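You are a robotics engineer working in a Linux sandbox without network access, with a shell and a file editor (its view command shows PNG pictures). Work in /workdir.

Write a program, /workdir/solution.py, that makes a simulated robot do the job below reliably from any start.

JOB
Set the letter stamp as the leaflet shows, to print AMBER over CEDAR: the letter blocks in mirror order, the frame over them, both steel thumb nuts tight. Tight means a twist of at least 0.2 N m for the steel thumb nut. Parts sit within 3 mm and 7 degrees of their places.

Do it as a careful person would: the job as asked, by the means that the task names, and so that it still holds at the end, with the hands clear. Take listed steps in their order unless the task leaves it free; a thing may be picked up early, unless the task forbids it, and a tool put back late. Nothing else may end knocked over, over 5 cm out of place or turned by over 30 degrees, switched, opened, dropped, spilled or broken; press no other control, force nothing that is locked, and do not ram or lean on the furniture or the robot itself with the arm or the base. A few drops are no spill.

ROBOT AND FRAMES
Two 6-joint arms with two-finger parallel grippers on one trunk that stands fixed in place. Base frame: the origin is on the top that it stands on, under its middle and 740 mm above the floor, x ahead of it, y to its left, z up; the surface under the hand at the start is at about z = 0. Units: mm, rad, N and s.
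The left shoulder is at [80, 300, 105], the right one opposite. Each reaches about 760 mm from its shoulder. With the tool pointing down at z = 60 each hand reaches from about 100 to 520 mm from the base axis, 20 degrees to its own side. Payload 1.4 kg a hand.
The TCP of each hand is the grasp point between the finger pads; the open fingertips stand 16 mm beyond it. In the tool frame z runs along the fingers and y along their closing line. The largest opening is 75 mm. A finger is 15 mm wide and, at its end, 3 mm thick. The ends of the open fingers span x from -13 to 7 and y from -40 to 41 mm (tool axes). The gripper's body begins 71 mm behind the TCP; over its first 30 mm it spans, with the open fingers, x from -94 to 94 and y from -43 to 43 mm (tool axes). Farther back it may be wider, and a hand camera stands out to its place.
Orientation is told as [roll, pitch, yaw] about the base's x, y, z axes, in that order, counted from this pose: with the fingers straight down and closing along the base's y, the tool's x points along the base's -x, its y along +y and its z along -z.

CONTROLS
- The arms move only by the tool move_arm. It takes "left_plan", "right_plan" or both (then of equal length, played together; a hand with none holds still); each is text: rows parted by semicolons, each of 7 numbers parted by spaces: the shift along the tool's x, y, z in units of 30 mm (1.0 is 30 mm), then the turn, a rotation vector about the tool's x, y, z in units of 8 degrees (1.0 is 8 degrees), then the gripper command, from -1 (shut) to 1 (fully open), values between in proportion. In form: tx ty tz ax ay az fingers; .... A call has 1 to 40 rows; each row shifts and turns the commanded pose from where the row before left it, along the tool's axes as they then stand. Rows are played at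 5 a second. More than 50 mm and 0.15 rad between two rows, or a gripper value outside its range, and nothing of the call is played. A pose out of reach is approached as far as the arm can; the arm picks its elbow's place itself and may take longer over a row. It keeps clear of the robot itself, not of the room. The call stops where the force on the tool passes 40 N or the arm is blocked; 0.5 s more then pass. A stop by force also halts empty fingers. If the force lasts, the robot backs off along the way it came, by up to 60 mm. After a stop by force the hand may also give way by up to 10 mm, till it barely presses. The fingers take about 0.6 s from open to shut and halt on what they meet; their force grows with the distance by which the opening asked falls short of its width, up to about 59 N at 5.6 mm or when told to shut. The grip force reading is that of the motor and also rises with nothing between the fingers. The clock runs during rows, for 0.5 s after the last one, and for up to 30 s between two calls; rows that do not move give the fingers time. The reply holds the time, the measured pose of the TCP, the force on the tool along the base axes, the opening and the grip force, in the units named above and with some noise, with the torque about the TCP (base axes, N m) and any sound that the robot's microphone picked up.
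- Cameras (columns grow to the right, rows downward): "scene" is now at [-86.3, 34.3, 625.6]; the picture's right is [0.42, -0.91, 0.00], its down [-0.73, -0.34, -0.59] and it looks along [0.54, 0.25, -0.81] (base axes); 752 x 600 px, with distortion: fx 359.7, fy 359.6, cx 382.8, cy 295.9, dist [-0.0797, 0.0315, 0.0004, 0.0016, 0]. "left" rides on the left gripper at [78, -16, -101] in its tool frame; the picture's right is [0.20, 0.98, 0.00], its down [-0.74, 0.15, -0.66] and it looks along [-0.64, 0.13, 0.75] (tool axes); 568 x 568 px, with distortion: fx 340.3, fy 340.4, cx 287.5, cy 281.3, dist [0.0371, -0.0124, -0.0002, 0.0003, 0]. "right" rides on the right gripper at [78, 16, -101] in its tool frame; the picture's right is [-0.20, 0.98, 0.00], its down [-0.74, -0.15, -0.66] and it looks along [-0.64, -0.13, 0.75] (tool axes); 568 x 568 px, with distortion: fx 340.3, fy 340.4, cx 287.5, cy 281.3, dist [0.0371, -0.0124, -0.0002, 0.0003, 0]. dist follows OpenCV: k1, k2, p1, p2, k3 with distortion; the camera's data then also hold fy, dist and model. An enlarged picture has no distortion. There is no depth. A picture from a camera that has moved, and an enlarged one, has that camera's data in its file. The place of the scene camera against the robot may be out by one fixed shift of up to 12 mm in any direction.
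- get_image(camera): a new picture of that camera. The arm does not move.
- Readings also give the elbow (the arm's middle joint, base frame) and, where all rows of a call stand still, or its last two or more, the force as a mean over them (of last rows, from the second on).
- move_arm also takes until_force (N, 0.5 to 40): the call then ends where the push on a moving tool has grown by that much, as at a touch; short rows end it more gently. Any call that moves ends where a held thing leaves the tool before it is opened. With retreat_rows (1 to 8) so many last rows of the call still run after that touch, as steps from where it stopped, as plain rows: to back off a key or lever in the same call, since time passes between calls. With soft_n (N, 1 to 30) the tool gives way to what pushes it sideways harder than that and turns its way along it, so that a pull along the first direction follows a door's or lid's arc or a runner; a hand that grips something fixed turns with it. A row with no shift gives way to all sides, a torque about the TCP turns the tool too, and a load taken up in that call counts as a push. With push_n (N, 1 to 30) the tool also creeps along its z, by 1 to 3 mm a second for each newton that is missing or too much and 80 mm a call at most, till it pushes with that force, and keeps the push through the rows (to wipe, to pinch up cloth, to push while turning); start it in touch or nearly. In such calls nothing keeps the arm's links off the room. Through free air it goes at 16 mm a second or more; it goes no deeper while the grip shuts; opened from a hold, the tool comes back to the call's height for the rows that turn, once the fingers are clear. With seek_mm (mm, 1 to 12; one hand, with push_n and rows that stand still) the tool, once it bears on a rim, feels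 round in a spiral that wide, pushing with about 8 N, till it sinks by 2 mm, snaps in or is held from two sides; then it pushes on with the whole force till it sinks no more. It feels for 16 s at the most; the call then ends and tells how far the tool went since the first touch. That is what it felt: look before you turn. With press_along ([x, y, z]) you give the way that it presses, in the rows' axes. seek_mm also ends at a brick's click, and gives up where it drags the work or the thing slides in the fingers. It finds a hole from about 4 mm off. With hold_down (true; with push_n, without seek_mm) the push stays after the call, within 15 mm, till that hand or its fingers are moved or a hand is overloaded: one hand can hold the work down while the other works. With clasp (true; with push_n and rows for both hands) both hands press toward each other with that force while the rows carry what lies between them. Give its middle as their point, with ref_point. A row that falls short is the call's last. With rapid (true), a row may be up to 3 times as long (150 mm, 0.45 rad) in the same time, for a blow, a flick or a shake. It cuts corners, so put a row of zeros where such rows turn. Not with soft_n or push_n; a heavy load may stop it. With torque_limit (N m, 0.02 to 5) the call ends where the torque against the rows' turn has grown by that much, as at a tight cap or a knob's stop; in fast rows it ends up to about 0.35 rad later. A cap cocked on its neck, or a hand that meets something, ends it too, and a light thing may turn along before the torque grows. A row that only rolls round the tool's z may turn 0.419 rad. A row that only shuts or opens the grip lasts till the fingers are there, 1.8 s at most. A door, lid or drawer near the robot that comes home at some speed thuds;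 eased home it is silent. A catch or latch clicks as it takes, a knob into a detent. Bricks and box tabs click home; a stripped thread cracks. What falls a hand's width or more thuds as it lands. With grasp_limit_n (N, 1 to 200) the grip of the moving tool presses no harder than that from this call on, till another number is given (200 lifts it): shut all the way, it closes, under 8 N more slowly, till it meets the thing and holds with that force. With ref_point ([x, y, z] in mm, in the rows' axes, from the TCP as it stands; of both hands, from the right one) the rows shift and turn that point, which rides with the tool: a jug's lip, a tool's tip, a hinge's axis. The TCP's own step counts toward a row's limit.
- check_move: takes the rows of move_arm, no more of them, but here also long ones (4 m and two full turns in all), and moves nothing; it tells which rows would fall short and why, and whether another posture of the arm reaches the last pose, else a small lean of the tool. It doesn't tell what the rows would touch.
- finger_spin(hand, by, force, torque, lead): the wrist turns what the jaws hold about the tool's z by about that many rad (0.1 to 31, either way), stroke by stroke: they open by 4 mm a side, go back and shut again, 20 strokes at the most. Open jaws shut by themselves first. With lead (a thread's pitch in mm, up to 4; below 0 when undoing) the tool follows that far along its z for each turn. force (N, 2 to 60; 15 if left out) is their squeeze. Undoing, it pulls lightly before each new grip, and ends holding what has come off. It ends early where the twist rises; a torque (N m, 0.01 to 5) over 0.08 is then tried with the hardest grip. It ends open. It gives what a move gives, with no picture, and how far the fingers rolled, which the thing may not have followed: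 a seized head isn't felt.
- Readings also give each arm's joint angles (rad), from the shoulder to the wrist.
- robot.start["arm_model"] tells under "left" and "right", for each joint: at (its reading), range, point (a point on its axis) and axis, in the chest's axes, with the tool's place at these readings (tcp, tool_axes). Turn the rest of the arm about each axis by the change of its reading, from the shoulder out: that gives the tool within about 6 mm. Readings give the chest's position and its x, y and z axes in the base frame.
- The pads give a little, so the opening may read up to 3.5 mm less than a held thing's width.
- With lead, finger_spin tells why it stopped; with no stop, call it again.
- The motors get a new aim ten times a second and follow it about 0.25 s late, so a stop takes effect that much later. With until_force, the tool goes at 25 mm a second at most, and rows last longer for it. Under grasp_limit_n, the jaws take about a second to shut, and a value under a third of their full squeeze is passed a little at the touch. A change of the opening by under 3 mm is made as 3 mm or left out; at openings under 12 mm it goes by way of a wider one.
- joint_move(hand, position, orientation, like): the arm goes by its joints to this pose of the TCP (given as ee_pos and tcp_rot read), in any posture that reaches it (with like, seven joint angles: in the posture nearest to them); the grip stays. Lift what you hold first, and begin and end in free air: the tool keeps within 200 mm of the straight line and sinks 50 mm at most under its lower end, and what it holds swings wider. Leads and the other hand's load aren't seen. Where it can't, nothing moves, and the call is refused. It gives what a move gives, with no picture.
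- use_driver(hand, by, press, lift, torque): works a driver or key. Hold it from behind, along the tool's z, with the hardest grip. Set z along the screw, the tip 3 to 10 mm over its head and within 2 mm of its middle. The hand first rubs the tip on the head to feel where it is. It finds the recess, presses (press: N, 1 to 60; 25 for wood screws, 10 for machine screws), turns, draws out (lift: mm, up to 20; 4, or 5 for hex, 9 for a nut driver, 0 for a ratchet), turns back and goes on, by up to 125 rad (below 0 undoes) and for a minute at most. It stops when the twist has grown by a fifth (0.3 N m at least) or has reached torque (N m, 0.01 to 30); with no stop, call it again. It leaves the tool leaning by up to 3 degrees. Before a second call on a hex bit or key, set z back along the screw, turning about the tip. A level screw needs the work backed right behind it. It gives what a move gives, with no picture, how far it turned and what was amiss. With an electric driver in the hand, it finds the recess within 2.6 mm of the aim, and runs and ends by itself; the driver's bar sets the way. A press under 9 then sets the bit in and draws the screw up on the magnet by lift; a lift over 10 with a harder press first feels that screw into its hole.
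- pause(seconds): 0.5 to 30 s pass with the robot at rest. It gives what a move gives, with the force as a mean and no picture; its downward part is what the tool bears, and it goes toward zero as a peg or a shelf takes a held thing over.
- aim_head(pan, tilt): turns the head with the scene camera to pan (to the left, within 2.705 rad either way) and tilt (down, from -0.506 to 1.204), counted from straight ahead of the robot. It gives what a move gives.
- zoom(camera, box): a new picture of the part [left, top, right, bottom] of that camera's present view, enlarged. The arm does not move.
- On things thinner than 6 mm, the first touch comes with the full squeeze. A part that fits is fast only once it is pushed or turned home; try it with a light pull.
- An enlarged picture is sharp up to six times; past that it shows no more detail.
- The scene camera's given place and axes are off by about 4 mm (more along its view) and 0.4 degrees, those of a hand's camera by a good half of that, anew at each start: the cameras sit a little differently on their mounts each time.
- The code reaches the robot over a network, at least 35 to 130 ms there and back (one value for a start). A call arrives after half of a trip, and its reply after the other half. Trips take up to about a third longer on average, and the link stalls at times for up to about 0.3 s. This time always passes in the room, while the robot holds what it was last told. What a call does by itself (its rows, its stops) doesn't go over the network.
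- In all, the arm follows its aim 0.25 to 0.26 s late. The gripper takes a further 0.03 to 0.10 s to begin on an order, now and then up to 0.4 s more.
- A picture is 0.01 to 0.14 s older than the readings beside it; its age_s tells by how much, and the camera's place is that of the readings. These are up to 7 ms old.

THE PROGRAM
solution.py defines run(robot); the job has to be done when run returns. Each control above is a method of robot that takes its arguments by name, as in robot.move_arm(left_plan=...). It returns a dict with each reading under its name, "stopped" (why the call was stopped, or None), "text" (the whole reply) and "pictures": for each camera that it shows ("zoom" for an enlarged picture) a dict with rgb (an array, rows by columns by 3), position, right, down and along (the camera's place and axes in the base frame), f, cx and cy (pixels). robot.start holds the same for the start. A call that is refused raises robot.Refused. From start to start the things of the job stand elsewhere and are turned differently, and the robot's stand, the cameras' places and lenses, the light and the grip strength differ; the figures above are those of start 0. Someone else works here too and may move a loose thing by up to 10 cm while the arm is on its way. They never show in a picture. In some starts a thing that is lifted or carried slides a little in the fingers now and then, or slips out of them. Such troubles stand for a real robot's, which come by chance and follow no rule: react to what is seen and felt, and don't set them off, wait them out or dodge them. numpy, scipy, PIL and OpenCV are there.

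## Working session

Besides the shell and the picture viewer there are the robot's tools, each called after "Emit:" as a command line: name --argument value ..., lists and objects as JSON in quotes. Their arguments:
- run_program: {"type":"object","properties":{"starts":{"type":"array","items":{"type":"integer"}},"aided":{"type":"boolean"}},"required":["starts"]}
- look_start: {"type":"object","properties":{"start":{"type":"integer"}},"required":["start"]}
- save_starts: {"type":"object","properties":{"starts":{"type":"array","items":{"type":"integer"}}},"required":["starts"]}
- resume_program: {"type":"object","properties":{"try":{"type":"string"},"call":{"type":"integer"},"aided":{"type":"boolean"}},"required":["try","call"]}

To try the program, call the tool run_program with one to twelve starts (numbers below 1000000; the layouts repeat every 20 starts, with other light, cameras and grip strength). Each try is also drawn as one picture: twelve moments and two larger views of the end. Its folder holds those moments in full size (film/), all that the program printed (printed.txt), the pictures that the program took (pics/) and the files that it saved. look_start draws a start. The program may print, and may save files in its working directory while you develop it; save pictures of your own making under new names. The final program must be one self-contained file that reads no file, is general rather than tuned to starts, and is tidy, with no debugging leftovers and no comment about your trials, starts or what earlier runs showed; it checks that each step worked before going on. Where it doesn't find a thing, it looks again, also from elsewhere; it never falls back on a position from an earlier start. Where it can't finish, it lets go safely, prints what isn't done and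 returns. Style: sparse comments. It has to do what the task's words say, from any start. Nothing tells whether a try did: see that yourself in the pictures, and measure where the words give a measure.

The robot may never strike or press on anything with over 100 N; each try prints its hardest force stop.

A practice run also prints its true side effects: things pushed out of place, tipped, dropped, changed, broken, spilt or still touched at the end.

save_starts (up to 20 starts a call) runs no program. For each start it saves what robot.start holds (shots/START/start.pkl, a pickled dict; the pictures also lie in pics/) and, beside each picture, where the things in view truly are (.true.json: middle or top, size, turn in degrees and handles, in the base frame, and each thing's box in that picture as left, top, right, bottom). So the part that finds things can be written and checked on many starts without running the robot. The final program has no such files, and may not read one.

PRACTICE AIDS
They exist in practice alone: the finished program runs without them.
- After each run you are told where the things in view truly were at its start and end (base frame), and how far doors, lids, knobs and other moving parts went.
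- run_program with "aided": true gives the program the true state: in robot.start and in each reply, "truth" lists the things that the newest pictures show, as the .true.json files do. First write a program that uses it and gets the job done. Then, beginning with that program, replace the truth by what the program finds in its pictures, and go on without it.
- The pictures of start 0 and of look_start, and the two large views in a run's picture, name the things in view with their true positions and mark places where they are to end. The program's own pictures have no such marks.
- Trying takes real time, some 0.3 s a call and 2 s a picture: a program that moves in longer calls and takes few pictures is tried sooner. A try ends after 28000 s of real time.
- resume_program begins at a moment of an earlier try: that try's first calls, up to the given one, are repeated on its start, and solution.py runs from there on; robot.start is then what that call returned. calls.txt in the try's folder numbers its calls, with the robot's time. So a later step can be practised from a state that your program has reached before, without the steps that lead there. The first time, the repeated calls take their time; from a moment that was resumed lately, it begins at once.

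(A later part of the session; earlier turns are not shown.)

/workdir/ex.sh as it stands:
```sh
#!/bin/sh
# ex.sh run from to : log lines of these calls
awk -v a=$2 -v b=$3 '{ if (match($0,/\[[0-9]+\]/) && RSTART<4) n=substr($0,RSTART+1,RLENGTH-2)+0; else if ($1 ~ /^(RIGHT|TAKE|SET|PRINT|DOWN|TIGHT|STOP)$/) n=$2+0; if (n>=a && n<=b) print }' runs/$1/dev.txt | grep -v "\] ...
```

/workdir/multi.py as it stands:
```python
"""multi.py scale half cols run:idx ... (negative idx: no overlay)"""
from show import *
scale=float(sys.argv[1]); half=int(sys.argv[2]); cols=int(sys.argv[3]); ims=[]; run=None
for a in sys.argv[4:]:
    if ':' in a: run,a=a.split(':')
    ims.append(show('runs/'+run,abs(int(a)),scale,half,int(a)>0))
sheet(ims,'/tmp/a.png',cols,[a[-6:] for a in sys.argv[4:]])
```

Emit:
run_program --starts '[57,58,59,60,61,72,73,75]'

```text
start 57: the program ran to its end; ended at 1286 s after 596 calls; force stops 0; side effects: none; picture: runs/048_start57/film.png
truly, at the start (base frame, mm): brass letter holder middle [146.0, -117.0, 21.0], turned 151.0 degrees; letter a middle [370.0, -6.0, 19.0], turned -85.0 degrees; letter a middle [373.0, -48.0, 19.0], turned -85.0 degrees; letter b middle [376.0, -90.0, 19.0], turned -85.0 degrees; letter c middle [380.0, -131.0, 19.0], turned -85.0 degrees; letter d middle [383.0, -173.0, 19.0], turned -85.0 degrees; letter e middle [386.0, -215.0, 19.0], turned -85.0 degrees; letter e middle [390.0, -257.0, 19.0], turned -85.0 degrees; letter m middle [333.0, -93.0, 19.0], turned -85.0 degrees; letter r middle [339.0, -177.0, 19.0], turned -85.0 degrees; letter r middle [343.0, -219.0, 19.0], turned -85.0 degrees; locking frame middle [433.0, -67.0, 21.0], turned -85.0 degrees; steel thumb nut middle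 [442.0, -185.0, 14.0], turned 95.0 degrees; steel thumb nut middle [447.0, -242.0, 14.0], turned 95.0 degrees; letter t middle [346.0, -261.0, 19.0], turned -85.0 degrees; long divider middle [398.0, 190.0, 29.0], turned -90.0 degrees
truly, at the end (base frame, mm): brass letter holder middle [147.0, -116.0, 21.0], turned 151.0 degrees; letter a middle [169.0, -108.0, 25.0], turned 152.0 degrees; letter a middle [111.0, -115.0, 25.0], turned 151.0 degrees; letter b middle [138.0, -130.0, 25.0], turned 151.0 degrees; letter c middle [128.0, -85.0, 25.0], turned 151.0 degrees; letter d middle [155.0, -101.0, 25.0], turned 152.0 degrees; letter e middle [141.0, -93.0, 25.0], turned 151.0 degrees; letter e middle [152.0, -138.0, 25.0], turned 151.0 degrees; letter m middle [125.0, -123.0, 25.0], turned 151.0 degrees; letter r middle [166.0, -146.0, 25.0], turned 151.0 degrees; letter r middle [182.0, -116.0, 25.0], turned 151.0 degrees; locking frame middle [147.0, -116.0, 24.0], turned -29.0 degrees; steel thumb nut middle [203.0, -147.0, 35.0], turned 108.0 degrees; steel thumb nut middle [91.0, -85.0, 35.0], turned 76.0 degrees; mould pipe middle [253.0, -425.0, 50.0], turned -90.0 degrees; mould pipe middle [343.0, -425.0, 50.0], turned -90.0 degrees
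Done: the stamp is set and both nuts are tight.
calls 597 pics 210

start 58: the program ran to its end; ended at 1346 s after 638 calls; force stops 0; side effects: none; picture: runs/048_start58/film.png
truly, at the start (base frame, mm): brass letter holder middle [241.0, 24.0, 21.0], turned 72.0 degrees; letter a middle [403.0, 71.0, 19.0], turned -89.0 degrees; letter a middle [403.0, 29.0, 19.0], turned -89.0 degrees; letter b middle [403.0, -13.0, 19.0], turned -89.0 degrees; letter c middle [404.0, -55.0, 19.0], turned -89.0 degrees; letter d middle [404.0, -97.0, 19.0], turned -89.0 degrees; letter e middle [405.0, -139.0, 19.0], turned -89.0 degrees; letter e middle [405.0, -181.0, 19.0], turned -89.0 degrees; letter m middle [359.0, -13.0, 19.0], turned -89.0 degrees; letter r middle [360.0, -97.0, 19.0], turned -89.0 degrees; letter r middle [361.0, -139.0, 19.0], turned -89.0 degrees; locking frame middle [461.0, 6.0, 21.0], turned -89.0 degrees; steel thumb nut middle [462.0, -112.0, 14.0], turned 91.0 degrees; steel thumb nut middle [463.0, -170.0, 14.0], turned 91.0 degrees; mould pipe middle [433.0, -325.0, 50.0], turned -90.0 degrees; mould pipe middle [343.0, -325.0, 50.0], turned -90.0 degrees
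truly, at the end (base frame, mm): brass letter holder middle [243.0, 23.0, 21.0], turned 74.0 degrees; letter a middle [255.0, 3.0, 25.0], turned 74.0 degrees; letter a middle [236.0, 58.0, 25.0], turned 74.0 degrees; letter b middle [227.0, 28.0, 25.0], turned 74.0 degrees; letter c middle [268.0, 48.0, 25.0], turned 74.0 degrees; letter d middle [259.0, 19.0, 25.0], turned 74.0 degrees; letter e middle [222.0, 13.0, 25.0], turned 74.0 degrees; letter e middle [264.0, 33.0, 25.0], turned 74.0 degrees; letter m middle [231.0, 43.0, 25.0], turned 74.0 degrees; letter r middle [251.0, -12.0, 25.0], turned 74.0 degrees; letter r middle [218.0, -2.0, 25.0], turned 74.0 degrees; locking frame middle [243.0, 22.0, 24.0], turned -106.0 degrees; steel thumb nut middle [261.0, 84.0, 35.0], turned -124.0 degrees; steel thumb nut middle [225.0, -38.0, 35.0], turned 89.0 degrees; mould pipe middle [253.0, -325.0, 50.0], turned -90.0 degrees; mould pipe middle [343.0, -325.0, 50.0], turned -90.0 degrees
Done: the stamp is set and both nuts are tight.
calls 639 pics 241

start 59: the program ran to its end; ended at 1944 s after 1013 calls; force stops 0; side effects: none; picture: runs/048_start59/film.png
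truly, at the start (base frame, mm): brass letter holder middle [92.0, 133.0, 21.0], turned 31.0 degrees; letter a middle [327.0, 158.0, 19.0], turned -92.0 degrees; letter a middle [325.0, 116.0, 19.0], turned -92.0 degrees; letter b middle [324.0, 74.0, 19.0], turned -92.0 degrees; letter c middle [322.0, 32.0, 19.0], turned -92.0 degrees; letter d middle [320.0, -10.0, 19.0], turned -92.0 degrees; letter e middle [319.0, -52.0, 19.0], turned -92.0 degrees; letter e middle [317.0, -94.0, 19.0], turned -92.0 degrees; letter m middle [280.0, 76.0, 19.0], turned -92.0 degrees; letter r middle [276.0, -8.0, 19.0], turned -92.0 degrees; letter r middle [275.0, -50.0, 19.0], turned -92.0 degrees; locking frame middle [382.0, 90.0, 21.0], turned -92.0 degrees; steel thumb nut middle [378.0, -28.0, 14.0], turned 88.0 degrees; steel thumb nut middle [376.0, -86.0, 14.0], turned 88.0 degrees; end cup middle [373.0, -260.0, 11.0], turned -90.0 degrees; mould pipe middle [383.0, -175.0, 50.0], turned -90.0 degrees
truly, at the end (base frame, mm): brass letter holder middle [91.0, 135.0, 21.0], turned 31.0 degrees; letter a middle [87.0, 113.0, 25.0], turned 31.0 degrees; letter a middle [109.0, 166.0, 25.0], turned 32.0 degrees; letter b middle [82.0, 149.0, 25.0], turned 31.0 degrees; letter c middle [127.0, 136.0, 25.0], turned 31.0 degrees; letter d middle [100.0, 120.0, 25.0], turned 32.0 degrees; letter e middle [69.0, 141.0, 25.0], turned 31.0 degrees; letter e middle [113.0, 129.0, 25.0], turned 31.0 degrees; letter m middle [96.0, 157.0, 25.0], turned 31.0 degrees; letter r middle [56.0, 133.0, 25.0], turned 31.0 degrees; letter r middle [73.0, 104.0, 25.0], turned 31.0 degrees; locking frame middle [91.0, 135.0, 24.0], turned 31.0 degrees; steel thumb nut middle [36.0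, 102.0, 35.0], turned 128.0 degrees; steel thumb nut middle [146.0, 168.0, 35.0], turned -174.0 degrees; cross divider middle [246.0, 440.0, 29.0], turned -90.0 degrees; cross divider middle [280.0, 440.0, 29.0], turned -90.0 degrees
Looking again: the tray is not where it was
Done: the stamp is set and both nuts are tight.
calls 1014 pics 326

start 60: the program ran to its end; ended at 1130 s after 555 calls; force stops 0; side effects: none; picture: runs/048_start60/film.png
truly, at the start (base frame, mm): brass letter holder middle [258.0, 111.0, 21.0], turned -88.0 degrees; letter a middle [396.0, 174.0, 19.0], turned -91.0 degrees; letter a middle [395.0, 132.0, 19.0], turned -91.0 degrees; letter b middle [395.0, 90.0, 19.0], turned -91.0 degrees; letter c middle [394.0, 48.0, 19.0], turned -91.0 degrees; letter d middle [393.0, 6.0, 19.0], turned -91.0 degrees; letter e middle [392.0, -36.0, 19.0], turned -91.0 degrees; letter e middle [391.0, -78.0, 19.0], turned -91.0 degrees; letter m middle [351.0, 91.0, 19.0], turned -91.0 degrees; letter r middle [349.0, 7.0, 19.0], turned -91.0 degrees; letter r middle [348.0, -35.0, 19.0], turned -91.0 degrees; locking frame middle [453.0, 107.0, 21.0], turned -91.0 degrees; steel thumb nut middle [451.0, -11.0, 14.0], turned 89.0 degrees; steel thumb nut middle [450.0, -69.0, 14.0], turned 89.0 degrees; mould pipe middle [433.0, -225.0, 50.0], turned -90.0 degrees; mould pipe middle [343.0, -225.0, 50.0], turned -90.0 degrees
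truly, at the end (base frame, mm): brass letter holder middle [259.0, 111.0, 21.0], turned -89.0 degrees; letter a middle [241.0, 127.0, 25.0], turned -89.0 degrees; letter a middle [276.0, 81.0, 25.0], turned -88.0 degrees; letter b middle [275.0, 112.0, 25.0], turned -88.0 degrees; letter c middle [242.0, 80.0, 25.0], turned -89.0 degrees; letter d middle [242.0, 111.0, 25.0], turned -89.0 degrees; letter e middle [275.0, 127.0, 25.0], turned -89.0 degrees; letter e middle [242.0, 95.0, 25.0], turned -88.0 degrees; letter m middle [276.0, 96.0, 25.0], turned -89.0 degrees; letter r middle [274.0, 143.0, 25.0], turned -89.0 degrees; letter r middle [240.0, 142.0, 25.0], turned -89.0 degrees; locking frame middle [258.0, 112.0, 24.0], turned -88.0 degrees; steel thumb nut middle [257.0, 175.0, 35.0], turned -21.0 degrees; steel thumb nut middle [260.0, 47.0, 35.0], turned 65.0 degrees; cross divider middle [262.0, 390.0, 29.0], turned -90.0 degrees; cross divider middle [228.0, 390.0, 29.0], turned -90.0 degrees
Looking again: the nut is not where it was
Done: the stamp is set and both nuts are tight.
calls 556 pics 208

start 61: the program ran to its end; ended at 317 s after 114 calls; force stops 0; side effects: none; picture: runs/048_start61/film.png
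truly, at the start (base frame, mm): brass letter holder middle [199.0, -12.0, 21.0], turned 132.0 degrees; letter a middle [399.0, 49.0, 19.0], turned -87.0 degrees; letter a middle [401.0, 7.0, 19.0], turned -87.0 degrees; letter b middle [403.0, -35.0, 19.0], turned -87.0 degrees; letter c middle [406.0, -77.0, 19.0], turned -87.0 degrees; letter d middle [408.0, -118.0, 19.0], turned -87.0 degrees; letter e middle [410.0, -160.0, 19.0], turned -87.0 degrees; letter e middle [412.0, -202.0, 19.0], turned -87.0 degrees; letter m middle [359.0, -37.0, 19.0], turned -87.0 degrees; letter r middle [364.0, -121.0, 19.0], turned -87.0 degrees; letter r middle [366.0, -163.0, 19.0], turned -87.0 degrees; locking frame middle [460.0, -14.0, 21.0], turned -87.0 degrees; steel thumb nut middle [466.0, -132.0, 14.0], turned 93.0 degrees; steel thumb nut middle [469.0, -189.0, 14.0], turned 93.0 degrees; mould pipe middle [433.0, -325.0, 50.0], turned -90.0 degrees; long divider middle [398.0, 290.0, 29.0], turned -90.0 degrees
truly, at the end (base frame, mm): brass letter holder middle [199.0, -12.0, 21.0], turned 132.0 degrees; letter a middle [399.0, 49.0, 19.0], turned -87.0 degrees; letter a middle [401.0, 7.0, 19.0], turned -87.0 degrees; letter b middle [403.0, -35.0, 19.0], turned -87.0 degrees; letter c middle [406.0, -77.0, 19.0], turned -87.0 degrees; letter d middle [408.0, -118.0, 19.0], turned -87.0 degrees; letter e middle [410.0, -160.0, 19.0], turned -87.0 degrees; letter e middle [412.0, -202.0, 19.0], turned -87.0 degrees; letter m middle [359.0, -37.0, 19.0], turned -87.0 degrees; letter r middle [364.0, -121.0, 19.0], turned -87.0 degrees; letter r middle [366.0, -163.0, 19.0], turned -87.0 degrees; locking frame middle [460.0, -14.0, 21.0], turned -87.0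 degrees; steel thumb nut middle [466.0, -132.0, 14.0], turned 93.0 degrees; steel thumb nut middle [469.0, -189.0, 14.0], turned 93.0 degrees; mould pipe middle [253.0, -325.0, 50.0], turned -90.0 degrees; mould pipe middle [343.0, -325.0, 50.0], turned -90.0 degrees
Looking again: the tray is not where it was
Looking again: the tray is not where it was
Looking again: the tray is not where it was
Looking again: the tray is not where it was
Looking again: the tray is not where it was
Looking again: the tray is not where it was
Looking again: the tray is not where it was
Looking again: the tray is not where it was
Not done: the letter R is not in its place; the letter E is not in its place; the letter B is not in its place; the lett
calls 115 pics 52

start 72: the program ran to its end; ended at 1309 s after 605 calls; force stops 0; side effects: none; picture: runs/048_start72/film.png
truly, at the start (base frame, mm): brass letter holder middle [230.0, -42.0, 21.0], turned -58.0 degrees; letter a middle [412.0, 191.0, 19.0], turned -91.0 degrees; letter a middle [411.0, 149.0, 19.0], turned -91.0 degrees; letter b middle [411.0, 107.0, 19.0], turned -91.0 degrees; letter c middle [410.0, 65.0, 19.0], turned -91.0 degrees; letter d middle [409.0, 23.0, 19.0], turned -91.0 degrees; letter e middle [408.0, -19.0, 19.0], turned -91.0 degrees; letter e middle [408.0, -61.0, 19.0], turned -91.0 degrees; letter m middle [367.0, 108.0, 19.0], turned -91.0 degrees; letter r middle [365.0, 24.0, 19.0], turned -91.0 degrees; letter r middle [364.0, -18.0, 19.0], turned -91.0 degrees; locking frame middle [469.0, 124.0, 21.0], turned -91.0 degrees; steel thumb nut middle [467.0, 6.0, 14.0], turned 89.0 degrees; steel thumb nut middle [466.0, -52.0, 14.0], turned 89.0 degrees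; mould pipe middle [433.0, -225.0, 50.0], turned -90.0 degrees; mould pipe middle [343.0, -225.0, 50.0], turned -90.0 degrees
truly, at the end (base frame, mm): brass letter holder middle [230.0, -42.0, 21.0], turned -59.0 degrees; letter a middle [261.0, -60.0, 25.0], turned -58.0 degrees; letter a middle [207.0, -38.0, 25.0], turned -59.0 degrees; letter b middle [245.0, -33.0, 25.0], turned -59.0 degrees; letter c middle [231.0, -78.0, 25.0], turned -59.0 degrees; letter d middle [215.0, -51.0, 25.0], turned -58.0 degrees; letter e middle [236.0, -20.0, 25.0], turned -58.0 degrees; letter e middle [224.0, -65.0, 25.0], turned -59.0 degrees; letter m middle [253.0, -46.0, 25.0], turned -58.0 degrees; letter r middle [228.0, -7.0, 25.0], turned -59.0 degrees; letter r middle [199.0, -24.0, 25.0], turned -59.0 degrees; locking frame middle [230.0, -42.0, 24.0], turned -58.0 degrees; steel thumb nut middle [196.0, 12.0, 35.0], turned 69.0 degrees; steel thumb nut middle [263.0, -97.0, 35.0], turned 71.0 degrees; cross divider middle [228.0, 390.0, 29.0], turned -90.0 degrees; cross divider middle [262.0, 390.0, 29.0], turned -90.0 degrees
Done: the stamp is set and both nuts are tight.
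calls 606 pics 230

start 73: the program ran to its end; ended at 1736 s after 847 calls; force stops 0; side effects: none; picture: runs/048_start73/film.png
truly, at the start (base frame, mm): brass letter holder middle [259.0, 16.0, 21.0], turned 88.0 degrees; letter a middle [392.0, 103.0, 19.0], turned -89.0 degrees; letter a middle [393.0, 61.0, 19.0], turned -89.0 degrees; letter b middle [393.0, 19.0, 19.0], turned -89.0 degrees; letter c middle [394.0, -23.0, 19.0], turned -89.0 degrees; letter d middle [395.0, -65.0, 19.0], turned -89.0 degrees; letter e middle [396.0, -107.0, 19.0], turned -89.0 degrees; letter e middle [397.0, -149.0, 19.0], turned -89.0 degrees; letter m middle [350.0, 18.0, 19.0], turned -89.0 degrees; letter r middle [351.0, -66.0, 19.0], turned -89.0 degrees; letter r middle [352.0, -108.0, 19.0], turned -89.0 degrees; locking frame middle [451.0, 38.0, 21.0], turned -89.0 degrees; steel thumb nut middle [454.0, -80.0, 14.0], turned 91.0 degrees; steel thumb nut middle [455.0, -138.0, 14.0], turned 91.0 degrees; mould pipe middle [433.0, -325.0, 50.0], turned -90.0 degrees; long divider middle [398.0, 290.0, 29.0], turned -90.0 degrees
truly, at the end (base frame, mm): brass letter holder middle [263.0, 17.0, 21.0], turned 87.0 degrees; letter a middle [279.0, 1.0, 25.0], turned 87.0 degrees; letter a middle [248.0, 49.0, 25.0], turned 87.0 degrees; letter b middle [247.0, 18.0, 25.0], turned 87.0 degrees; letter c middle [282.0, 47.0, 25.0], turned 87.0 degrees; letter d middle [281.0, 16.0, 25.0], turned 87.0 degrees; letter e middle [246.0, 2.0, 25.0], turned 87.0 degrees; letter e middle [281.0, 31.0, 25.0], turned 87.0 degrees; letter m middle [247.0, 33.0, 25.0], turned 87.0 degrees; letter r middle [279.0, -15.0, 25.0], turned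 87.0 degrees; letter r middle [245.0, -14.0, 25.0], turned 87.0 degrees; locking frame middle [264.0, 18.0, 24.0], turned -93.0 degrees; steel thumb nut middle [267.0, 81.0, 35.0], turned 150.0 degrees; steel thumb nut middle [260.0, -47.0, 35.0], turned 68.0 degrees; mould pipe middle [253.0, -325.0, 50.0], turned -90.0 degrees; mould pipe middle [343.0, -325.0, 50.0], turned -90.0 degrees
Done: the stamp is set and both nuts are tight.
calls 848 pics 342

start 75: the program ran to its end; ended at 1572 s after 727 calls; force stops 0; side effects: none; picture: runs/048_start75/film.png
truly, at the start (base frame, mm): brass letter holder middle [148.0, -1.0, 21.0], turned 107.0 degrees; letter a middle [380.0, 176.0, 19.0], turned -89.0 degrees; letter a middle [381.0, 134.0, 19.0], turned -89.0 degrees; letter b middle [381.0, 92.0, 19.0], turned -89.0 degrees; letter c middle [382.0, 50.0, 19.0], turned -89.0 degrees; letter d middle [382.0, 8.0, 19.0], turned -89.0 degrees; letter e middle [383.0, -34.0, 19.0], turned -89.0 degrees; letter e middle [384.0, -76.0, 19.0], turned -89.0 degrees; letter m middle [337.0, 91.0, 19.0], turned -89.0 degrees; letter r middle [338.0, 7.0, 19.0], turned -89.0 degrees; letter r middle [339.0, -35.0, 19.0], turned -89.0 degrees; locking frame middle [439.0, 111.0, 21.0], turned -89.0 degrees; steel thumb nut middle [441.0, -7.0, 14.0], turned 91.0 degrees; steel thumb nut middle [441.0, -65.0, 14.0], turned 91.0 degrees; mould pipe middle [433.0, -225.0, 50.0], turned -90.0 degrees; mould pipe middle [343.0, -225.0, 50.0], turned -90.0 degrees
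truly, at the end (base frame, mm): brass letter holder middle [149.0, -1.0, 21.0], turned 107.0 degrees; letter a middle [170.0, -11.0, 25.0], turned 106.0 degrees; letter a middle [124.0, 24.0, 25.0], turned 107.0 degrees; letter b middle [132.0, -6.0, 25.0], turned 106.0 degrees; letter c middle [156.0, 34.0, 25.0], turned 107.0 degrees; letter d middle [165.0, 4.0, 25.0], turned 107.0 degrees; letter e middle [137.0, -21.0, 25.0], turned 106.0 degrees; letter e middle [161.0, 19.0, 25.0], turned 108.0 degrees; letter m middle [128.0, 9.0, 25.0], turned 106.0 degrees; letter r middle [174.0, -26.0, 25.0], turned 106.0 degrees; letter r middle [141.0, -36.0, 25.0], turned 106.0 degrees; locking frame middle [149.0, -2.0, 24.0], turned -73.0 degrees; steel thumb nut middle [167.0, -62.0, 35.0], turned 92.0 degrees; steel thumb nut middle [131.0, 60.0, 35.0], turned 59.0 degrees; cross divider middle [262.0, 390.0, 29.0], turned -90.0 degrees; cross divider middle [228.0, 390.0, 29.0], turned -90.0 degrees
Done: the stamp is set and both nuts are tight.
calls 728 pics 278
```

```bash
cd /workdir && ./ex.sh 048_start61 0 60 170 | head -70; ls runs/048_start61/pics/*.png | head -30 | xargs -n1 basename | tr '\n' ' '
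```

```text
fingers left True [1.38 -0.78 0.35 0.17 -0.02 -0.11]
fingers right True [3.11 0.73 -3.05 -0.13 -0. 0.09]
 [8] sight head tray [0.09, 3.66, -1.56, -0. , -0.27, -0.24]), 0.92, 196) 0.2
 [9] sight head holder [-2.91, -3.04, 8.08, 0.05, 0.34, -0.67]), 0.95, 362) 0.3
 [9] orient False -48.511345795014705
 [10] gather fLAPKACBM {'letter': 5, 'nut': 2}
 [11] gather fLAPKACBMEDTRREnn {}
 survey frame(454.9,-26.0,22.2,-87) L(353.6,-6.8,6.2,-87) A(398.2,-4.7,6.2,-87) P(358.1,-91.2,6.2,-87) K(351.4,35.1,6.2,-88) A(395.9,37.3,6.2,-87) C(402.7,-89.1,6.2,-87) 
 [13] sight left holder [-0.25, 7.7 , 2.08, -1.36, 1.05, 1.83]), 0.96, 183) 0.5
 [13] orient True 131.53887580552103
 [16] sight right tray [10.58, -21.19, 4.21, 1.46, -2.36, 0.53]), 0.79, 431) 8.7
 [19] sight right tray None 0.8
PRINT 19 Looking again: the tray is not where it was
 [27] sight head tray [2.31, -0.26, -3.04, -0.14, -0.41, -0.14]), 0.94, 209) 0.2
 [28] sight head holder [-1.44, -0.14, 4.43, -0.28, 0.1 , 0.03]), 0.92, 413) 0.2
 [29] gather fLAPAKBCM {'letter': 5, 'nut': 2}
 [30] gather fLAPAKBCMDTREERnn {}
 survey frame(450.3,-29.4,21.9,-87) L(348.7,-9.9,6.2,-87) A(393.3,-7.9,6.2,-87) P(353.1,-94.3,6.2,-87) A(391.1,34.0,6.2,-87) K(346.5,32.0,6.2,-88) B(395.4,-50.1,6.2,-87) 
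 [32] sight right tray None 0.4
PRINT 32 Looking again: the tray is not where it was
 [40] sight head tray [-1.2 , -1.11, 2.17, -0.61, -0.04, -0.42]), 0.96, 213) 0.2
 [41] sight head holder [-1.12, 1.67, 0.24, -0.1 , 0.2 , -0.04]), 0.93, 449) 0.2
 [42] gather fPCABLAKM {'letter': 5, 'nut': 2}
 [43] gather fPCABLAKMTDERERnn {}
 survey frame(452.3,-27.9,18.2,-87) P(351.9,-92.3,6.2,-88) C(396.2,-90.4,6.2,-87) A(392.4,-6.4,6.2,-87) B(394.2,-48.4,6.2,-87) L(348.0,-8.4,6.2,-87) A(390.5,35.6,6.2,-87)
 [45] sight right tray None 0.5
PRINT 45 Looking again: the tray is not where it was
 [53] sight head tray [-3.56, 0.2 , 1.44, -0.02, -0.8 , -0.03]), 0.99, 201) 0.2
 [54] sight head holder [-3.57, 0.03, -1.38, -0.1 , 0.22, 0. ]), 0.95, 377) 0.2
 [55] gather fLCAAKBPM {'letter': 5, 'nut': 2}
 [56] gather fLCAAKBPMDERTERnn {}
 survey frame(448.4,-27.6,18.2,-87) L(344.9,-8.3,6.2,-88) C(393.0,-90.0,6.2,-87) A(387.0,35.6,6.2,-88) A(388.9,-6.1,6.2,-87) K(342.9,33.6,6.2,-88) B(390.9,-48.1,6.2,-87) 
 [58] sight right tray None 0.4
PRINT 58 Looking again: the tray is not where it was
000_left.png 000_right.png 000_scene.png 002_left.png 005_right.png 008_scene.png 009_zoom.png 010_zoom.png 011_zoom.png 012_zoom.png 016_left.png 021_right.png 025_right.png 034_scene.png 035_zoom.png 036_zoom.png 037_zoom.png 038_zoom.png 042_right.png 050_scene.png 051_zoom.png 052_zoom.png 053_zoom.png 054_zoom.png 058_right.png 066_scene.png 067_zoom.png 068_zoom.png 069_zoom.png 070_zoom.png 
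```

```bash
cd /workdir && ./sm.sh 048_start57 048_start58 048_start59 048_start60 048_start72 048_start73 048_start75; cat src/b_vision.py
```

```text
== 048_start57 rR rE rB rM rA rC rE rD rA rR rframe frame rnut .............
     STOP 402 stopped in row 9 (right hand): the torque grew by the amount asked; the commanded pose is now the m
.T rnut ......................
     STOP 567 stopped in row 5 (right hand): the torque grew by the amount asked; the commanded pose is now the m
.T 
   PRINT 596 Done: the stamp is set and both nuts are tight.

== 048_start58 l{down 19 A 0.0}lA l{down 52 M 0.0}lM r{down 93 B 0.0}rB rE rR r{down 172 C 0.0}rC rE r{down 227 D 0.0}rD r{down 260 A 0.0}r{down 282 A 4.4}rA r{down 315 R 0.0}rR rframe frame rnut .............
     STOP 487 stopped in row 10 (right hand): the torque grew by the amount asked; the commanded pose is now the 
.T rnut .............
     STOP 610 stopped in row 8 (left hand): the torque grew by the amount asked; the commanded pose is now the me
.T 
   PRINT 638 Done: the stamp is set and both nuts are tight.

== 048_start59 lA lM lB(2) r
   PRINT 101 Looking again: the tray is not where it was
rE lR lC rE lD lA l{down 267 R 0.0}l{down 346 R 1.1}lR lframe frame lnut .............................................
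     STOP 696 stopped in row 4 (left hand): the torque grew by the amount asked; the commanded pose is now the me
.T lnut .............................................
     STOP 983 stopped in row 4 (left hand): the torque grew by the amount asked; the commanded pose is now the me
.T 
   PRINT 1013 Done: the stamp is set and both nuts are tight.

== 048_start60 lA lM lB lE lR lC lE(2) lD lA lR lframe frame l
   PRINT 269 Looking again: the nut is not where it was
lnut ..............
     STOP 392 stopped in row 5 (left hand): the torque grew by the amount asked; the commanded pose is now the me
.T rnut(2) .............
     STOP 524 stopped in row 8 (right hand): the torque grew by the amount asked; the commanded pose is now the m
.T 
   PRINT 555 Done: the stamp is set and both nuts are tight.

== 048_start72 lA lM lB lE lR lC rE lD lA lR lframe frame lnut .............
     STOP 405 stopped in row 8 (left hand): the torque grew by the amount asked; the commanded pose is now the me
.T r{down 462 nut 6.6}rnut .............
     STOP 570 stopped in row 7 (right hand): the torque grew by the amount asked; the commanded pose is now the m
.T 
   PRINT 605 Done: the stamp is set and both nuts are tight.

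== 048_start73 rR(2) rE(4) r{down 112 B 0.0}rB r{down 155 M 0.0}rM l{down 193 A 0.0}lA(2) l{down 248 C 0.0}lC rE r{down 321 D 0.0}rD l{down 364 A 0.0}lA r{down 403 R 0.0}r{down 493 R 2.0}rR rframe frame rnut .............
     STOP 673 stopped in row 8 (right hand): the torque grew by the amount asked; the commanded pose is now the m
.T rnut .............
     STOP 816 stopped in row 8 (right hand): the torque grew by the amount asked; the commanded pose is now the m
.T 
   PRINT 847 Done: the stamp is set and both nuts are tight.

== 048_start75 l{down 22 A 0.0}lA l{down 57 M 0.0}lM lB r{down 124 E 0.0}rE r{down 159 R 0.0}rR(4) l{down 226 C 0.0}lC r{down 269 E 0.0}rE r{down 305 D 0.0}rD l{down 345 A 0.0}lA l{down 385 R 0.0}lR(2) lframe frame lnut ...............
     STOP 570 stopped in row 3 (left hand): the torque grew by the amount asked; the commanded pose is now the me
.T lnut .............
     STOP 688 stopped in row 8 (left hand): the torque grew by the amount asked; the commanded pose is now the me
.T 
   PRINT 727 Done: the stamp is set and both nuts are tight.



# ---------------------------------------------------------------- pictures and edge fitting

class View:
    """One picture with its camera."""

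    def __init__(self, pic, cast=(0, 0), blur=.7):
        axes = np.array([pic['right'], pic['down'], pic['along']], float).T
        self.T = self.given = pose(pic['position'], Rotation.from_matrix(axes).as_matrix())
        self.f = np.array([pic['f'], pic.get('fy', pic['f'])])
        self.c = np.array([pic['cx'], pic['cy']])
        self.dist = np.array(pic['dist'], float) if pic.get('dist') is not None else np.zeros(5)
        self.rgb = cv2.GaussianBlur(np.asarray(pic['rgb'], np.float32)[..., :3], (0, 0), blur)
        self.tone = np.log(self.rgb + 25)
        self.grey = self.tone.mean(2)
        self.h, self.w = self.rgb.shape[:2]
        self.free = np.ones((self.h, self.w), np.uint8)
        self.maps, self.lens, self.cast = {}, 'wide', cast

    def balance(self, region=np.s_[:, :]):
        """Takes the camera's colour cast from a region that is mostly grey."""
        self.cast = np.median(-np.diff(np.log(self.rgb[region].reshape(-1, 3) + 8)), axis=0)
        return self.cast

    def colour(self, name):
        """A map from -1 to 1 of how much each pixel looks like some material."""
        if name not in self.maps:
            tone = np.log(self.rgb + 8)
            a, b = np.moveaxis(-np.diff(tone) - np.float32(self.cast), 2, 0)
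            margins = {'brass': (b - .45, .6 * b - a), 'red': (a - .3, a - b - .25),
                       'wood': (a - .17, b - .1, a - .55 * b, 2.2 * b - a),
                       'steel': (.24 - abs(a), .3 - abs(b)),
                       'cream': (.17 - a, .4 - b, (self.grey - np.median(self.grey) - .05) / 4)}[name]
            self.maps[name] = np.clip(np.min(margins, 0) / .06, -1, 1)
        return self.maps[name]

    def local(self, P):
        return (np.asarray(P, float) - self.T[:3, 3]) @ self.T[:3, :3]

    def pixels(self, C):
        z = np.maximum(C[..., 2], 1.)
        x, y = np.clip(C[..., 0] / z, -1.8, 1.8), np.clip(C[..., 1] / z, -1.8, 1.8)
        k1, k2, p1, p2, _ = self.dist
        r2 = x * x + y * y
        s = 1 + (k1 + k2 * np.minimum(r2, 2.)) * np.minimum(r2, 2.)
        return np.stack([x * s + 2 * p1 * x * y + p2 * (r2 + 2 * x * x),
                         y * s + p1 * (r2 + 2 * y * y) + 2 * p2 * x * y], -1) * self.f + self.c

    def project(self, P):
        return self.pixels(self.local(P))

    def on_level(self, uv, z):
        """Where the rays through pixels meet the level z."""
        K = np.array([[self.f[0], 0, self.c[0]], [0, self.f[1], self.c[1]], [0, 0, 1]])
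        xy = cv2.undistortPoints(np.asarray(uv, float).reshape(-1, 1, 2), K, self.dist)[:, 0]
        d = np.c_[xy, np.ones(len(xy))] @ self.T[:3, :3].T
        return self.T[:3, 3] + d * ((z - self.T[2, 3]) / np.minimum(d[:, 2], -1e-3))[:, None]

    def sample(self, image, uv):
        uv = np.asarray(uv, np.float32)
        grid = uv.reshape(-1, 2)
        n = len(grid)
        grid = np.resize(grid, (n // 512 + 1, 512, 2))
        out = cv2.remap(image, grid, None, cv2.INTER_LINEAR, borderMode=cv2.BORDER_REPLICATE)
        return out.reshape((-1,) + image.shape[2:])[:n].reshape(uv.shape[:-1] + image.shape[2:])

    def shows(self, uv, margin=2):
        u, v = np.rint(uv[..., 0]).astype(int), np.rint(uv[..., 1]).astype(int)
        inside = (u >= margin) & (u < self.w - margin) & (v >= margin) & (v < self.h - margin)
        return inside & (self.free[np.clip(v, 0, self.h - 1), np.clip(u, 0, self.w - 1)] > 0)

    def plan(self, middle, half, scale):
        """The level of a point, half mm around it, as seen from straight above with scale pixels to the mm."""
        n, height = int(half * scale), 1e5
        X, Y = np.meshgrid(np.arange(-n, n + 1) / scale, np.arange(n, -n - 1, -1) / scale)
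        uv = self.project(middle + np.stack([X, Y, 0 * X], -1))
        plan = View(dict(rgb=self.sample(self.rgb, uv), position=middle + height * UP, f=scale * height, cx=n, cy=n,
                         right=(1, 0, 0), down=(0, -1, 0), along=-UP), self.cast, .3)
        plan.free = self.shows(uv).astype(np.uint8)
        return plan

    def centred(self, point, half, scale):
        """What lies half mm around a point, as a camera turned to it would see it with scale pixels to the mm."""
        n, eye = int(half * scale), self.T[:3, 3]
        along = (point - eye) / norm(point - eye)
        angle = math.acos(min(1., self.T[:3, 2] @ along))
        R = turn(np.cross(self.T[:3, 2], along) / np.sinc(angle / math.pi)) @ self.T[:3, :3]
        X, Y = np.meshgrid(*[np.arange(-n, n + 1) / scale] * 2)
        uv = self.project(point + X[..., None] * R[:, 0] + Y[..., None] * R[:, 1])
        view = View(dict(rgb=self.sample(self.rgb, uv), position=eye, f=scale * norm(point - eye), cx=n, cy=n,
                         right=R[:, 0], down=R[:, 1], along=R[:, 2]), self.cast, .3)
        view.free = self.shows(uv).astype(np.uint8)
        return view

    def cover(self, P, grow=2):
        """Leaves out the part of the picture that the hull of the points P fills."""
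        hull = cv2.convexHull(np.rint(self.project(P)).astype(np.int32))
        cv2.fillConvexPoly(self.free, hull, 0)
        cv2.polylines(self.free, [hull], True, 0, max(1, int(2 * grow)))


def box_corners(lo, hi):
    return np.array([[x, y, z] for x in (lo[0], hi[0]) for y in (lo[1], hi[1]) for z in (lo[2], hi[2])], float)


def loop(points):
    return [(points[i - 1], points[i]) for i in range(len(points))]


def rectangle(x, y, half_x, half_y, z):
    return loop([(x - half_x, y - half_y, z), (x + half_x, y - half_y, z),
                 (x + half_x, y + half_y, z), (x - half_x, y + half_y, z)])


def circle(x, y, r, z, n=16):
    r *= 1 / math.cos(math.pi / n)
    return loop([(x + r * math.cos(a), y + r * math.sin(a), z) for a in np.arange(n) * 2 * math.pi / n])


def uprights(half_x, half_y, z0, z1):
    return [((x, y, z0), (x, y, z1)) for x in (-half_x, half_x) for y in (-half_y, half_y)]


def grid(xs, ys, z, sign):
    return [(x, y, z, sign) for x in xs for y in ys]


class Shape:
    """A part as straight edges, upright cylinders (x, y, r, z0, z1), boxes that hide things, and spots
    (x, y, z, sign) that do or don't have the colour of what it stands on."""

    def __init__(self, edges=(), boxes=(), posts=(), spots=(), frames=None):
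        self.edges = np.array(edges, float).reshape(-1, 2, 3)
        self.boxes = np.array(boxes, float).reshape(-1, 2, 3)
        self.posts = np.array(posts, float).reshape(-1, 5)
        self.spots = np.array(spots, float).reshape(-1, 4)
        self.frames = np.array([np.eye(4)] * len(self.boxes) if frames is None else frames).reshape(-1, 4, 4)
        self.rough, self.top = self, self.edges[..., 2].max(initial=0)

    @staticmethod
    def joined(members):
        edges, boxes, posts, spots, frames = [], [], [], [], []
        for shape, T in ((shape.rough, T) for shape, T in members):
            edges += list(apply(T, shape.edges))
            boxes += list(shape.boxes)
            frames += list(shape.frames @ inv(T))
            spots += [(*apply(T, s[:3]), s[3]) for s in shape.spots]
            for x, y, r, z0, z1 in shape.posts:
                a, b = apply(T, [(x, y, z0), (x, y, z1)])
                if b[2] - a[2] > .9 * (z1 - z0):
                    posts.append((a[0], a[1], r, a[2], b[2]))
        return Shape(edges, boxes, posts, spots, frames)

    def hides(self, P, eye):
        """Which of the points P are hidden from the eye."""
        both = np.vstack([P, eye]) @ self.frames[:, :3, :3].transpose(0, 2, 1) + self.frames[:, None, :3, 3]
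        P, d = both[:, :-1], both[:, -1:] - both[:, :-1]
        d = np.where(np.abs(d) < 1e-9, 1e-9, d)
        a, b = (self.boxes[:, :1] + .05 - P) / d, (self.boxes[:, 1:] - .05 - P) / d
        near, far = np.minimum(a, b).max(2), np.maximum(a, b).min(2)
        return ((far > np.maximum(near, 0)) & (near < 1)).any(0)

    def distance(self, P):
        """How near the points P come to the boxes; below 0 they are in them."""
        P = P @ self.frames[:, :3, :3].transpose(0, 2, 1) + self.frames[:, None, :3, 3]
        beyond = np.maximum(self.boxes[:, :1] - P, P - self.boxes[:, 1:])
        return (np.linalg.norm(np.maximum(beyond, 0), axis=2) + np.minimum(beyond.max(2), 0)).min(initial=99)

    def outline(self, eye):
        edges = [self.edges]
        for x, y, r, z0, z1 in self.posts:
            toward = math.atan2(eye[1] - y, eye[0] - x)
            spread = math.acos(min(1., r / max(r, math.hypot(eye[0] - x, eye[1] - y))))
            arc = [(x + r * math.cos(a), y + r * math.sin(a)) for a in toward + np.linspace(-spread, spread, 9)]
            edges.append([((*p, z0), (*p, z1)) for p in (arc[0], arc[-1])])
            edges.append([((*a, z0), (*b, z0)) for a, b in zip(arc, arc[1:])])
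        return np.concatenate(edges)

    def visible(self, P, view, T, others):
        W, eye = apply(T, P), view.T[:3, 3]
        keep = view.shows(view.project(W), 4) & (view.local(W)[:, 2] > 20)
        keep[keep] = ~self.hides(P[keep], apply(inv(T), eye))
        if others is not None:
            keep[keep] = ~others.hides(W[keep], eye)
        return keep

    def marks(self, view, T, others=None, spacing=12):
        """Short visible pieces of the edges: their middles and half-lengths, in the part's axes."""
        edges = self.outline(apply(inv(T), view.T[:3, 3]))
        ends = view.project(apply(T, edges))
        length = np.linalg.norm(ends[:, 1] - ends[:, 0], axis=1)
        count = np.clip(np.rint(length / spacing), 1, 60).astype(int) * (length > 3)
        which = np.repeat(np.arange(len(edges)), count)
        step = (edges[which, 1] - edges[which, 0]) / count[which, None]
        rank = np.arange(len(which)) - np.repeat(np.cumsum(count) - count, count)
        P = edges[which, 0] + step * (rank + .5)[:, None]
        keep = self.visible(P, view, T, others)
        return P[keep], step[keep] * .4

    def seen_spots(self, view, T, others=None):
        spots = self.spots[self.visible(self.spots[:, :3], view, T, others)]
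        return view.project(apply(T, spots[:, :3])), spots[:, 3]

    def match(self, view, T, colour, others=None):
        """The share of the spots that have the colour expected."""
        uv, sign = self.seen_spots(view, T, others)
        return float((sign * view.sample(view.colour(colour), uv)).mean() + 1) / 2 if len(uv) else 0.

    def stands_out(self, view, T):
        """How much more the picture differs from the ground just inside the silhouette than just outside, up to 1."""
        hull = cv2.convexHull(view.project(apply(T, self.edges.reshape(-1, 3))).astype(np.float32))[:, 0]
        hull = np.r_[hull, hull[:1]]
        way = np.r_[0, np.linalg.norm(np.diff(hull, axis=0), axis=1).cumsum()]
        ring = np.stack([np.interp(np.linspace(0, way[-1], 48, False), way, side) for side in hull.T], 1)
        uv = ring.mean(0) + (ring - ring.mean(0)) * np.array([.6, .85, 1.15, 1.35])[:, None, None]
        tone, shown = view.sample(view.tone, uv), view.shows(uv)
        if min(shown[:2].mean(), shown[2:].mean()) < .4:
            return 0.
        d = tone - np.median(tone[2:][shown[2:]], axis=0)
        light = d.mean(2)
        tint = np.linalg.norm(d - light[..., None], axis=2)
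        differs = np.clip(np.max([tint / .1, light / .2, -light / .5], 0) - .6, 0, 1)
        return float(differs[:2][shown[:2]].mean() - differs[2:][shown[2:]].mean())


def edge_profiles(view, W, half, reach):
    """Edge strength across each piece, and how its place across changes with a shift of the piece."""
    uv = view.project(W)
    along = view.project(W + half) - uv
    across = along[:, ::-1] * [1, -1] / np.maximum(np.linalg.norm(along, axis=1, keepdims=True), 1e-6)
    step = .5 if reach <= 8 else 1.
    offsets = np.arange(-reach - step, reach + step + .01, step)
    grid = (uv[:, None, None] + across[:, None, None] * offsets[None, :, None, None]
            + along[:, None, None] * np.linspace(-1, 1, 5)[None, None, :, None])
    line = view.sample(view.tone, grid).mean(2)
    strength = np.linalg.norm(line[:, 2:] - line[:, :-2], axis=2) / (2 * step)
    strength *= view.shows(grid[:, 1:-1, 2])
    slope = np.stack([((view.project(W + e) - uv) * across).sum(1) for e in np.eye(3) * .1], 1) * 10
    return offsets[1:-1], strength, slope


def edge_peaks(offsets, strength):
    """The few strongest edges on each profile: places and weights."""
    a, b, c = strength[:, :-2], strength[:, 1:-1], strength[:, 2:]
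    height = np.where((b > a) & (b >= c) & (a > 0) & (c > 0), b, 0)
    place = offsets[1:-1] + (offsets[1] - offsets[0]) * .5 * (a - c) / np.minimum(a - 2 * b + c, -1e-9)
    best = np.argsort(-height, axis=1)[:, :6]
    height, place = np.take_along_axis(height, best, 1), np.take_along_axis(place, best, 1)
    weight = height ** 2 / (height ** 2 + .03 ** 2) * np.sqrt(height / (height[:, :1] + 1e-9))
    return np.where(height > 0, place, 0), weight


class Fit:
    def __init__(self, T, support, count, information):
        self.T, self.support, self.count, self.information, self.pull = T, support, count, information, None


def doubt(spread, T=np.eye(4)):
    """The covariance of a nudge, from its spread along and about the axes of T (mm and rad)."""
    axes = np.kron(np.eye(2), T[:3, :3])
    return axes @ np.diag(np.square(spread)) @ axes.T


def fit_edges(shape, T, views, covariance, reach, others=None, prior=None, spacing=12):
    """Moves a part from the pose T till its edges lie on those in the pictures, searching reach mm wide."""
    prior = T if prior is None else prior
    stiffness = np.linalg.inv(covariance)
    support, count, H = 0., 0, np.zeros((6, 6))
    for width in (reach, reach * .55, reach * .3, reach * .15, 0):
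        rows, places, weights, widths = [], [], [], []
        for view in views:
            P, half = shape.marks(view, T, others, spacing)
            if len(P) < 3:
                continue
            W = apply(T, P)
            pixels = max(3., min(60., width * view.f[0] / np.median(view.local(W)[:, 2])))
            offsets, strength, slope = edge_profiles(view, W, half @ T[:3, :3].T, math.ceil(pixels) + 1)
            place, weight = edge_peaks(offsets, strength)
            rows.append(np.c_[slope, np.cross(W - T[:3, 3], slope)])
            places.append(place)
            weights.append(weight)
            widths.append(np.full(len(P), pixels))
        if not rows:
            return Fit(T, 0., 0, H)
        J, place, weight, widths = (np.concatenate(a) for a in (rows, places, weights, widths))
        start, d = gap(T, prior), np.zeros(6)
        for scale in (.55, .5, .45, .4, .35, .3, .3, .3):
            sigma = widths * scale
            miss = place - (J @ d)[:, None]
            vote = weight * np.exp(-.5 * (miss / sigma[:, None]) ** 2)
            total = vote.sum(1)
            trust = total / (total + .15) / sigma ** 2 / 4
            H = (J * trust[:, None]).T @ J
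            pull = J.T @ (trust * (vote * miss).sum(1) / (total + 1e-9))
            d += np.linalg.solve(H + stiffness, pull - stiffness @ (start + d))
        T = nudged(T, d)
        support, count = float(np.minimum(vote.max(1) * 2, 1).mean()), len(J)
    return Fit(T, support, count, H)


def edge_maps(view, slack):
    """For eight directions: how much of an edge lies within some pixels, above the local average."""
    if slack not in view.maps:
        tone = cv2.GaussianBlur(view.tone, (0, 0), .8)
        gx, gy = (cv2.Sobel(tone, cv2.CV_32F, *o, scale=1 / 8) for o in ((1, 0), (0, 1)))
        xx, xy, yy = (gx * gx).sum(2), (gx * gy).sum(2), (gy * gy).sum(2)
        clear = cv2.erode(view.free, np.ones((3, 3), np.uint8))
        disc = cv2.getStructuringElement(cv2.MORPH_ELLIPSE, (2 * slack + 1,) * 2)
        view.maps[slack] = []
        for a in np.arange(8) * math.pi / 8:
            c, s = math.cos(a), math.sin(a)
            power = xx * c * c + 2 * xy * c * s + yy * s * s
            edge = power / (power + .025 ** 2) * (power / (xx + yy + 1e-12)) ** 4 * clear
            edge = cv2.blur(cv2.dilate(edge, disc), (slack + 1, slack + 1))
            view.maps[slack].append((edge - .7 * cv2.blur(edge, (41, 41))) * view.free)
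    return view.maps[slack]


def variants(T, yaws, lifts=(0,)):
    return [nudged(T, np.array([0, 0, lift, 0, 0, yaw])) for yaw in yaws for lift in lifts]


def search_edges(shape, poses, view, span, others=None, colour=None, slack=3, keep=4, each=2):
    """The likeliest poses of a part within span mm of those given, best first."""
    maps, found = list(edge_maps(view, slack)), []
    if colour:
        maps.append(cv2.blur(view.colour(colour), (5, 5)) * view.free)
    n = max(2, int(min(220, span * view.f[0] / max(50., view.local(poses[0][:3, 3])[2]))))
    maps = [cv2.copyMakeBorder(m, n, n, n, n, cv2.BORDER_CONSTANT, value=0) for m in maps]
    for U in poses:
        P, half = shape.marks(view, U, others, 9)
        if len(P) < 8:
            continue
        uv = view.project(apply(U, P))
        along = view.project(apply(U, P + half)) - uv
        kind = np.rint(np.arctan2(along[:, 0], -along[:, 1]) / (math.pi / 8)).astype(int) % 8
        terms = [(maps[k], p, 1 / len(P)) for p, k in zip(uv, kind)]
        if colour:
            spots, signs = shape.seen_spots(view, U, others)
            terms += [(maps[8], p, .4 * sign / len(signs)) for p, sign in zip(spots, signs)]
        score = np.zeros((2 * n + 1, 2 * n + 1), np.float32)
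        for image, p, weight in terms:
            u, v = np.rint(p).astype(int)
            score = cv2.scaleAdd(image[v:v + 2 * n + 1, u:u + 2 * n + 1], weight, score)
        middle, eye = uv.mean(0), view.T[:3, 3]
        for _ in range(each):
            _, best, _, (u, v) = cv2.minMaxLoc(score)
            cv2.circle(score, (u, v), 4 * slack, -1e3, -1)
            a, b = (np.r_[(m - view.c) / view.f, 1] for m in (middle, middle + (u - n, v - n)))
            R = turn(view.T[:3, :3] @ np.cross(a, b) / norm(a) / norm(b))
            found.append((best, pose(eye + R @ (U[:3, 3] - eye), R @ U[:3, :3])))
    return [T for _, T in sorted(found, key=lambda f: -f[0])[:keep]]
```

```bash
cd /workdir && cat show.py | head -60; ./py multi.py 1.0 284 3 048_start61:-16 16 19 32 45 048_start59:101 2>&1 | tail -3
```

```text
"""show.py run out scale half  idx... : overlays round the fingertips"""
import sys
exec(''.join(open(f).read() for f in sorted(__import__('glob').glob('src/*.py'))))
from dev import *
def shape_of(n):
    n=n.lstrip('*'); return dict(SHAPES,holder=HOLDER,tray=TRAY)[n]
def getview(run,i):
    F=[f for f in pickle.load(open(run+'/fits.pkl','rb')) if f[0]==i]
    v=View(pic(run,i),(.045,.08))
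    if not F: return v,[],None
    f=F[-1]; v.T=f[1]
    if f[3] is not None:
        for h in finger_hulls(f[3]): v.cover(apply(f[5],h),.55*v.f[0]/140)
    return v,f[4],f[5]
def show(run,i,scale,half,over=True,gain=1.3):
    v,parts,T=getview(run,i); v.rgb=pic(run,i)['rgb'].astype(np.float32)*gain
    items=[(shape_of(n),U,Shape.joined([(shape_of(m),W) for m,W in parts if W is not U and m!=n[1:] and not m.startswith("*")])) for n,U in parts if "*"+n not in dict(parts)]
    im=draw(v,items if over else [],scale)
    if half and T is not None:
        u,w=v.project(apply(T,(0,0,20))); u,w=int(u*scale),int(w*scale); h=int(half*scale)
        im=im[max(0,w-h):w+h,max(0,u-h):u+h]
    return im
if __name__=='__main__':
    run=sys.argv[1]; scale=float(sys.argv[2]); half=int(sys.argv[3]); I=sys.argv[4:]
    sheet([show('runs/'+run,abs(int(i)),scale,half,int(i)>0) for i in I],'/tmp/a.png',3 if len(I)!=4 else 2,I)
```

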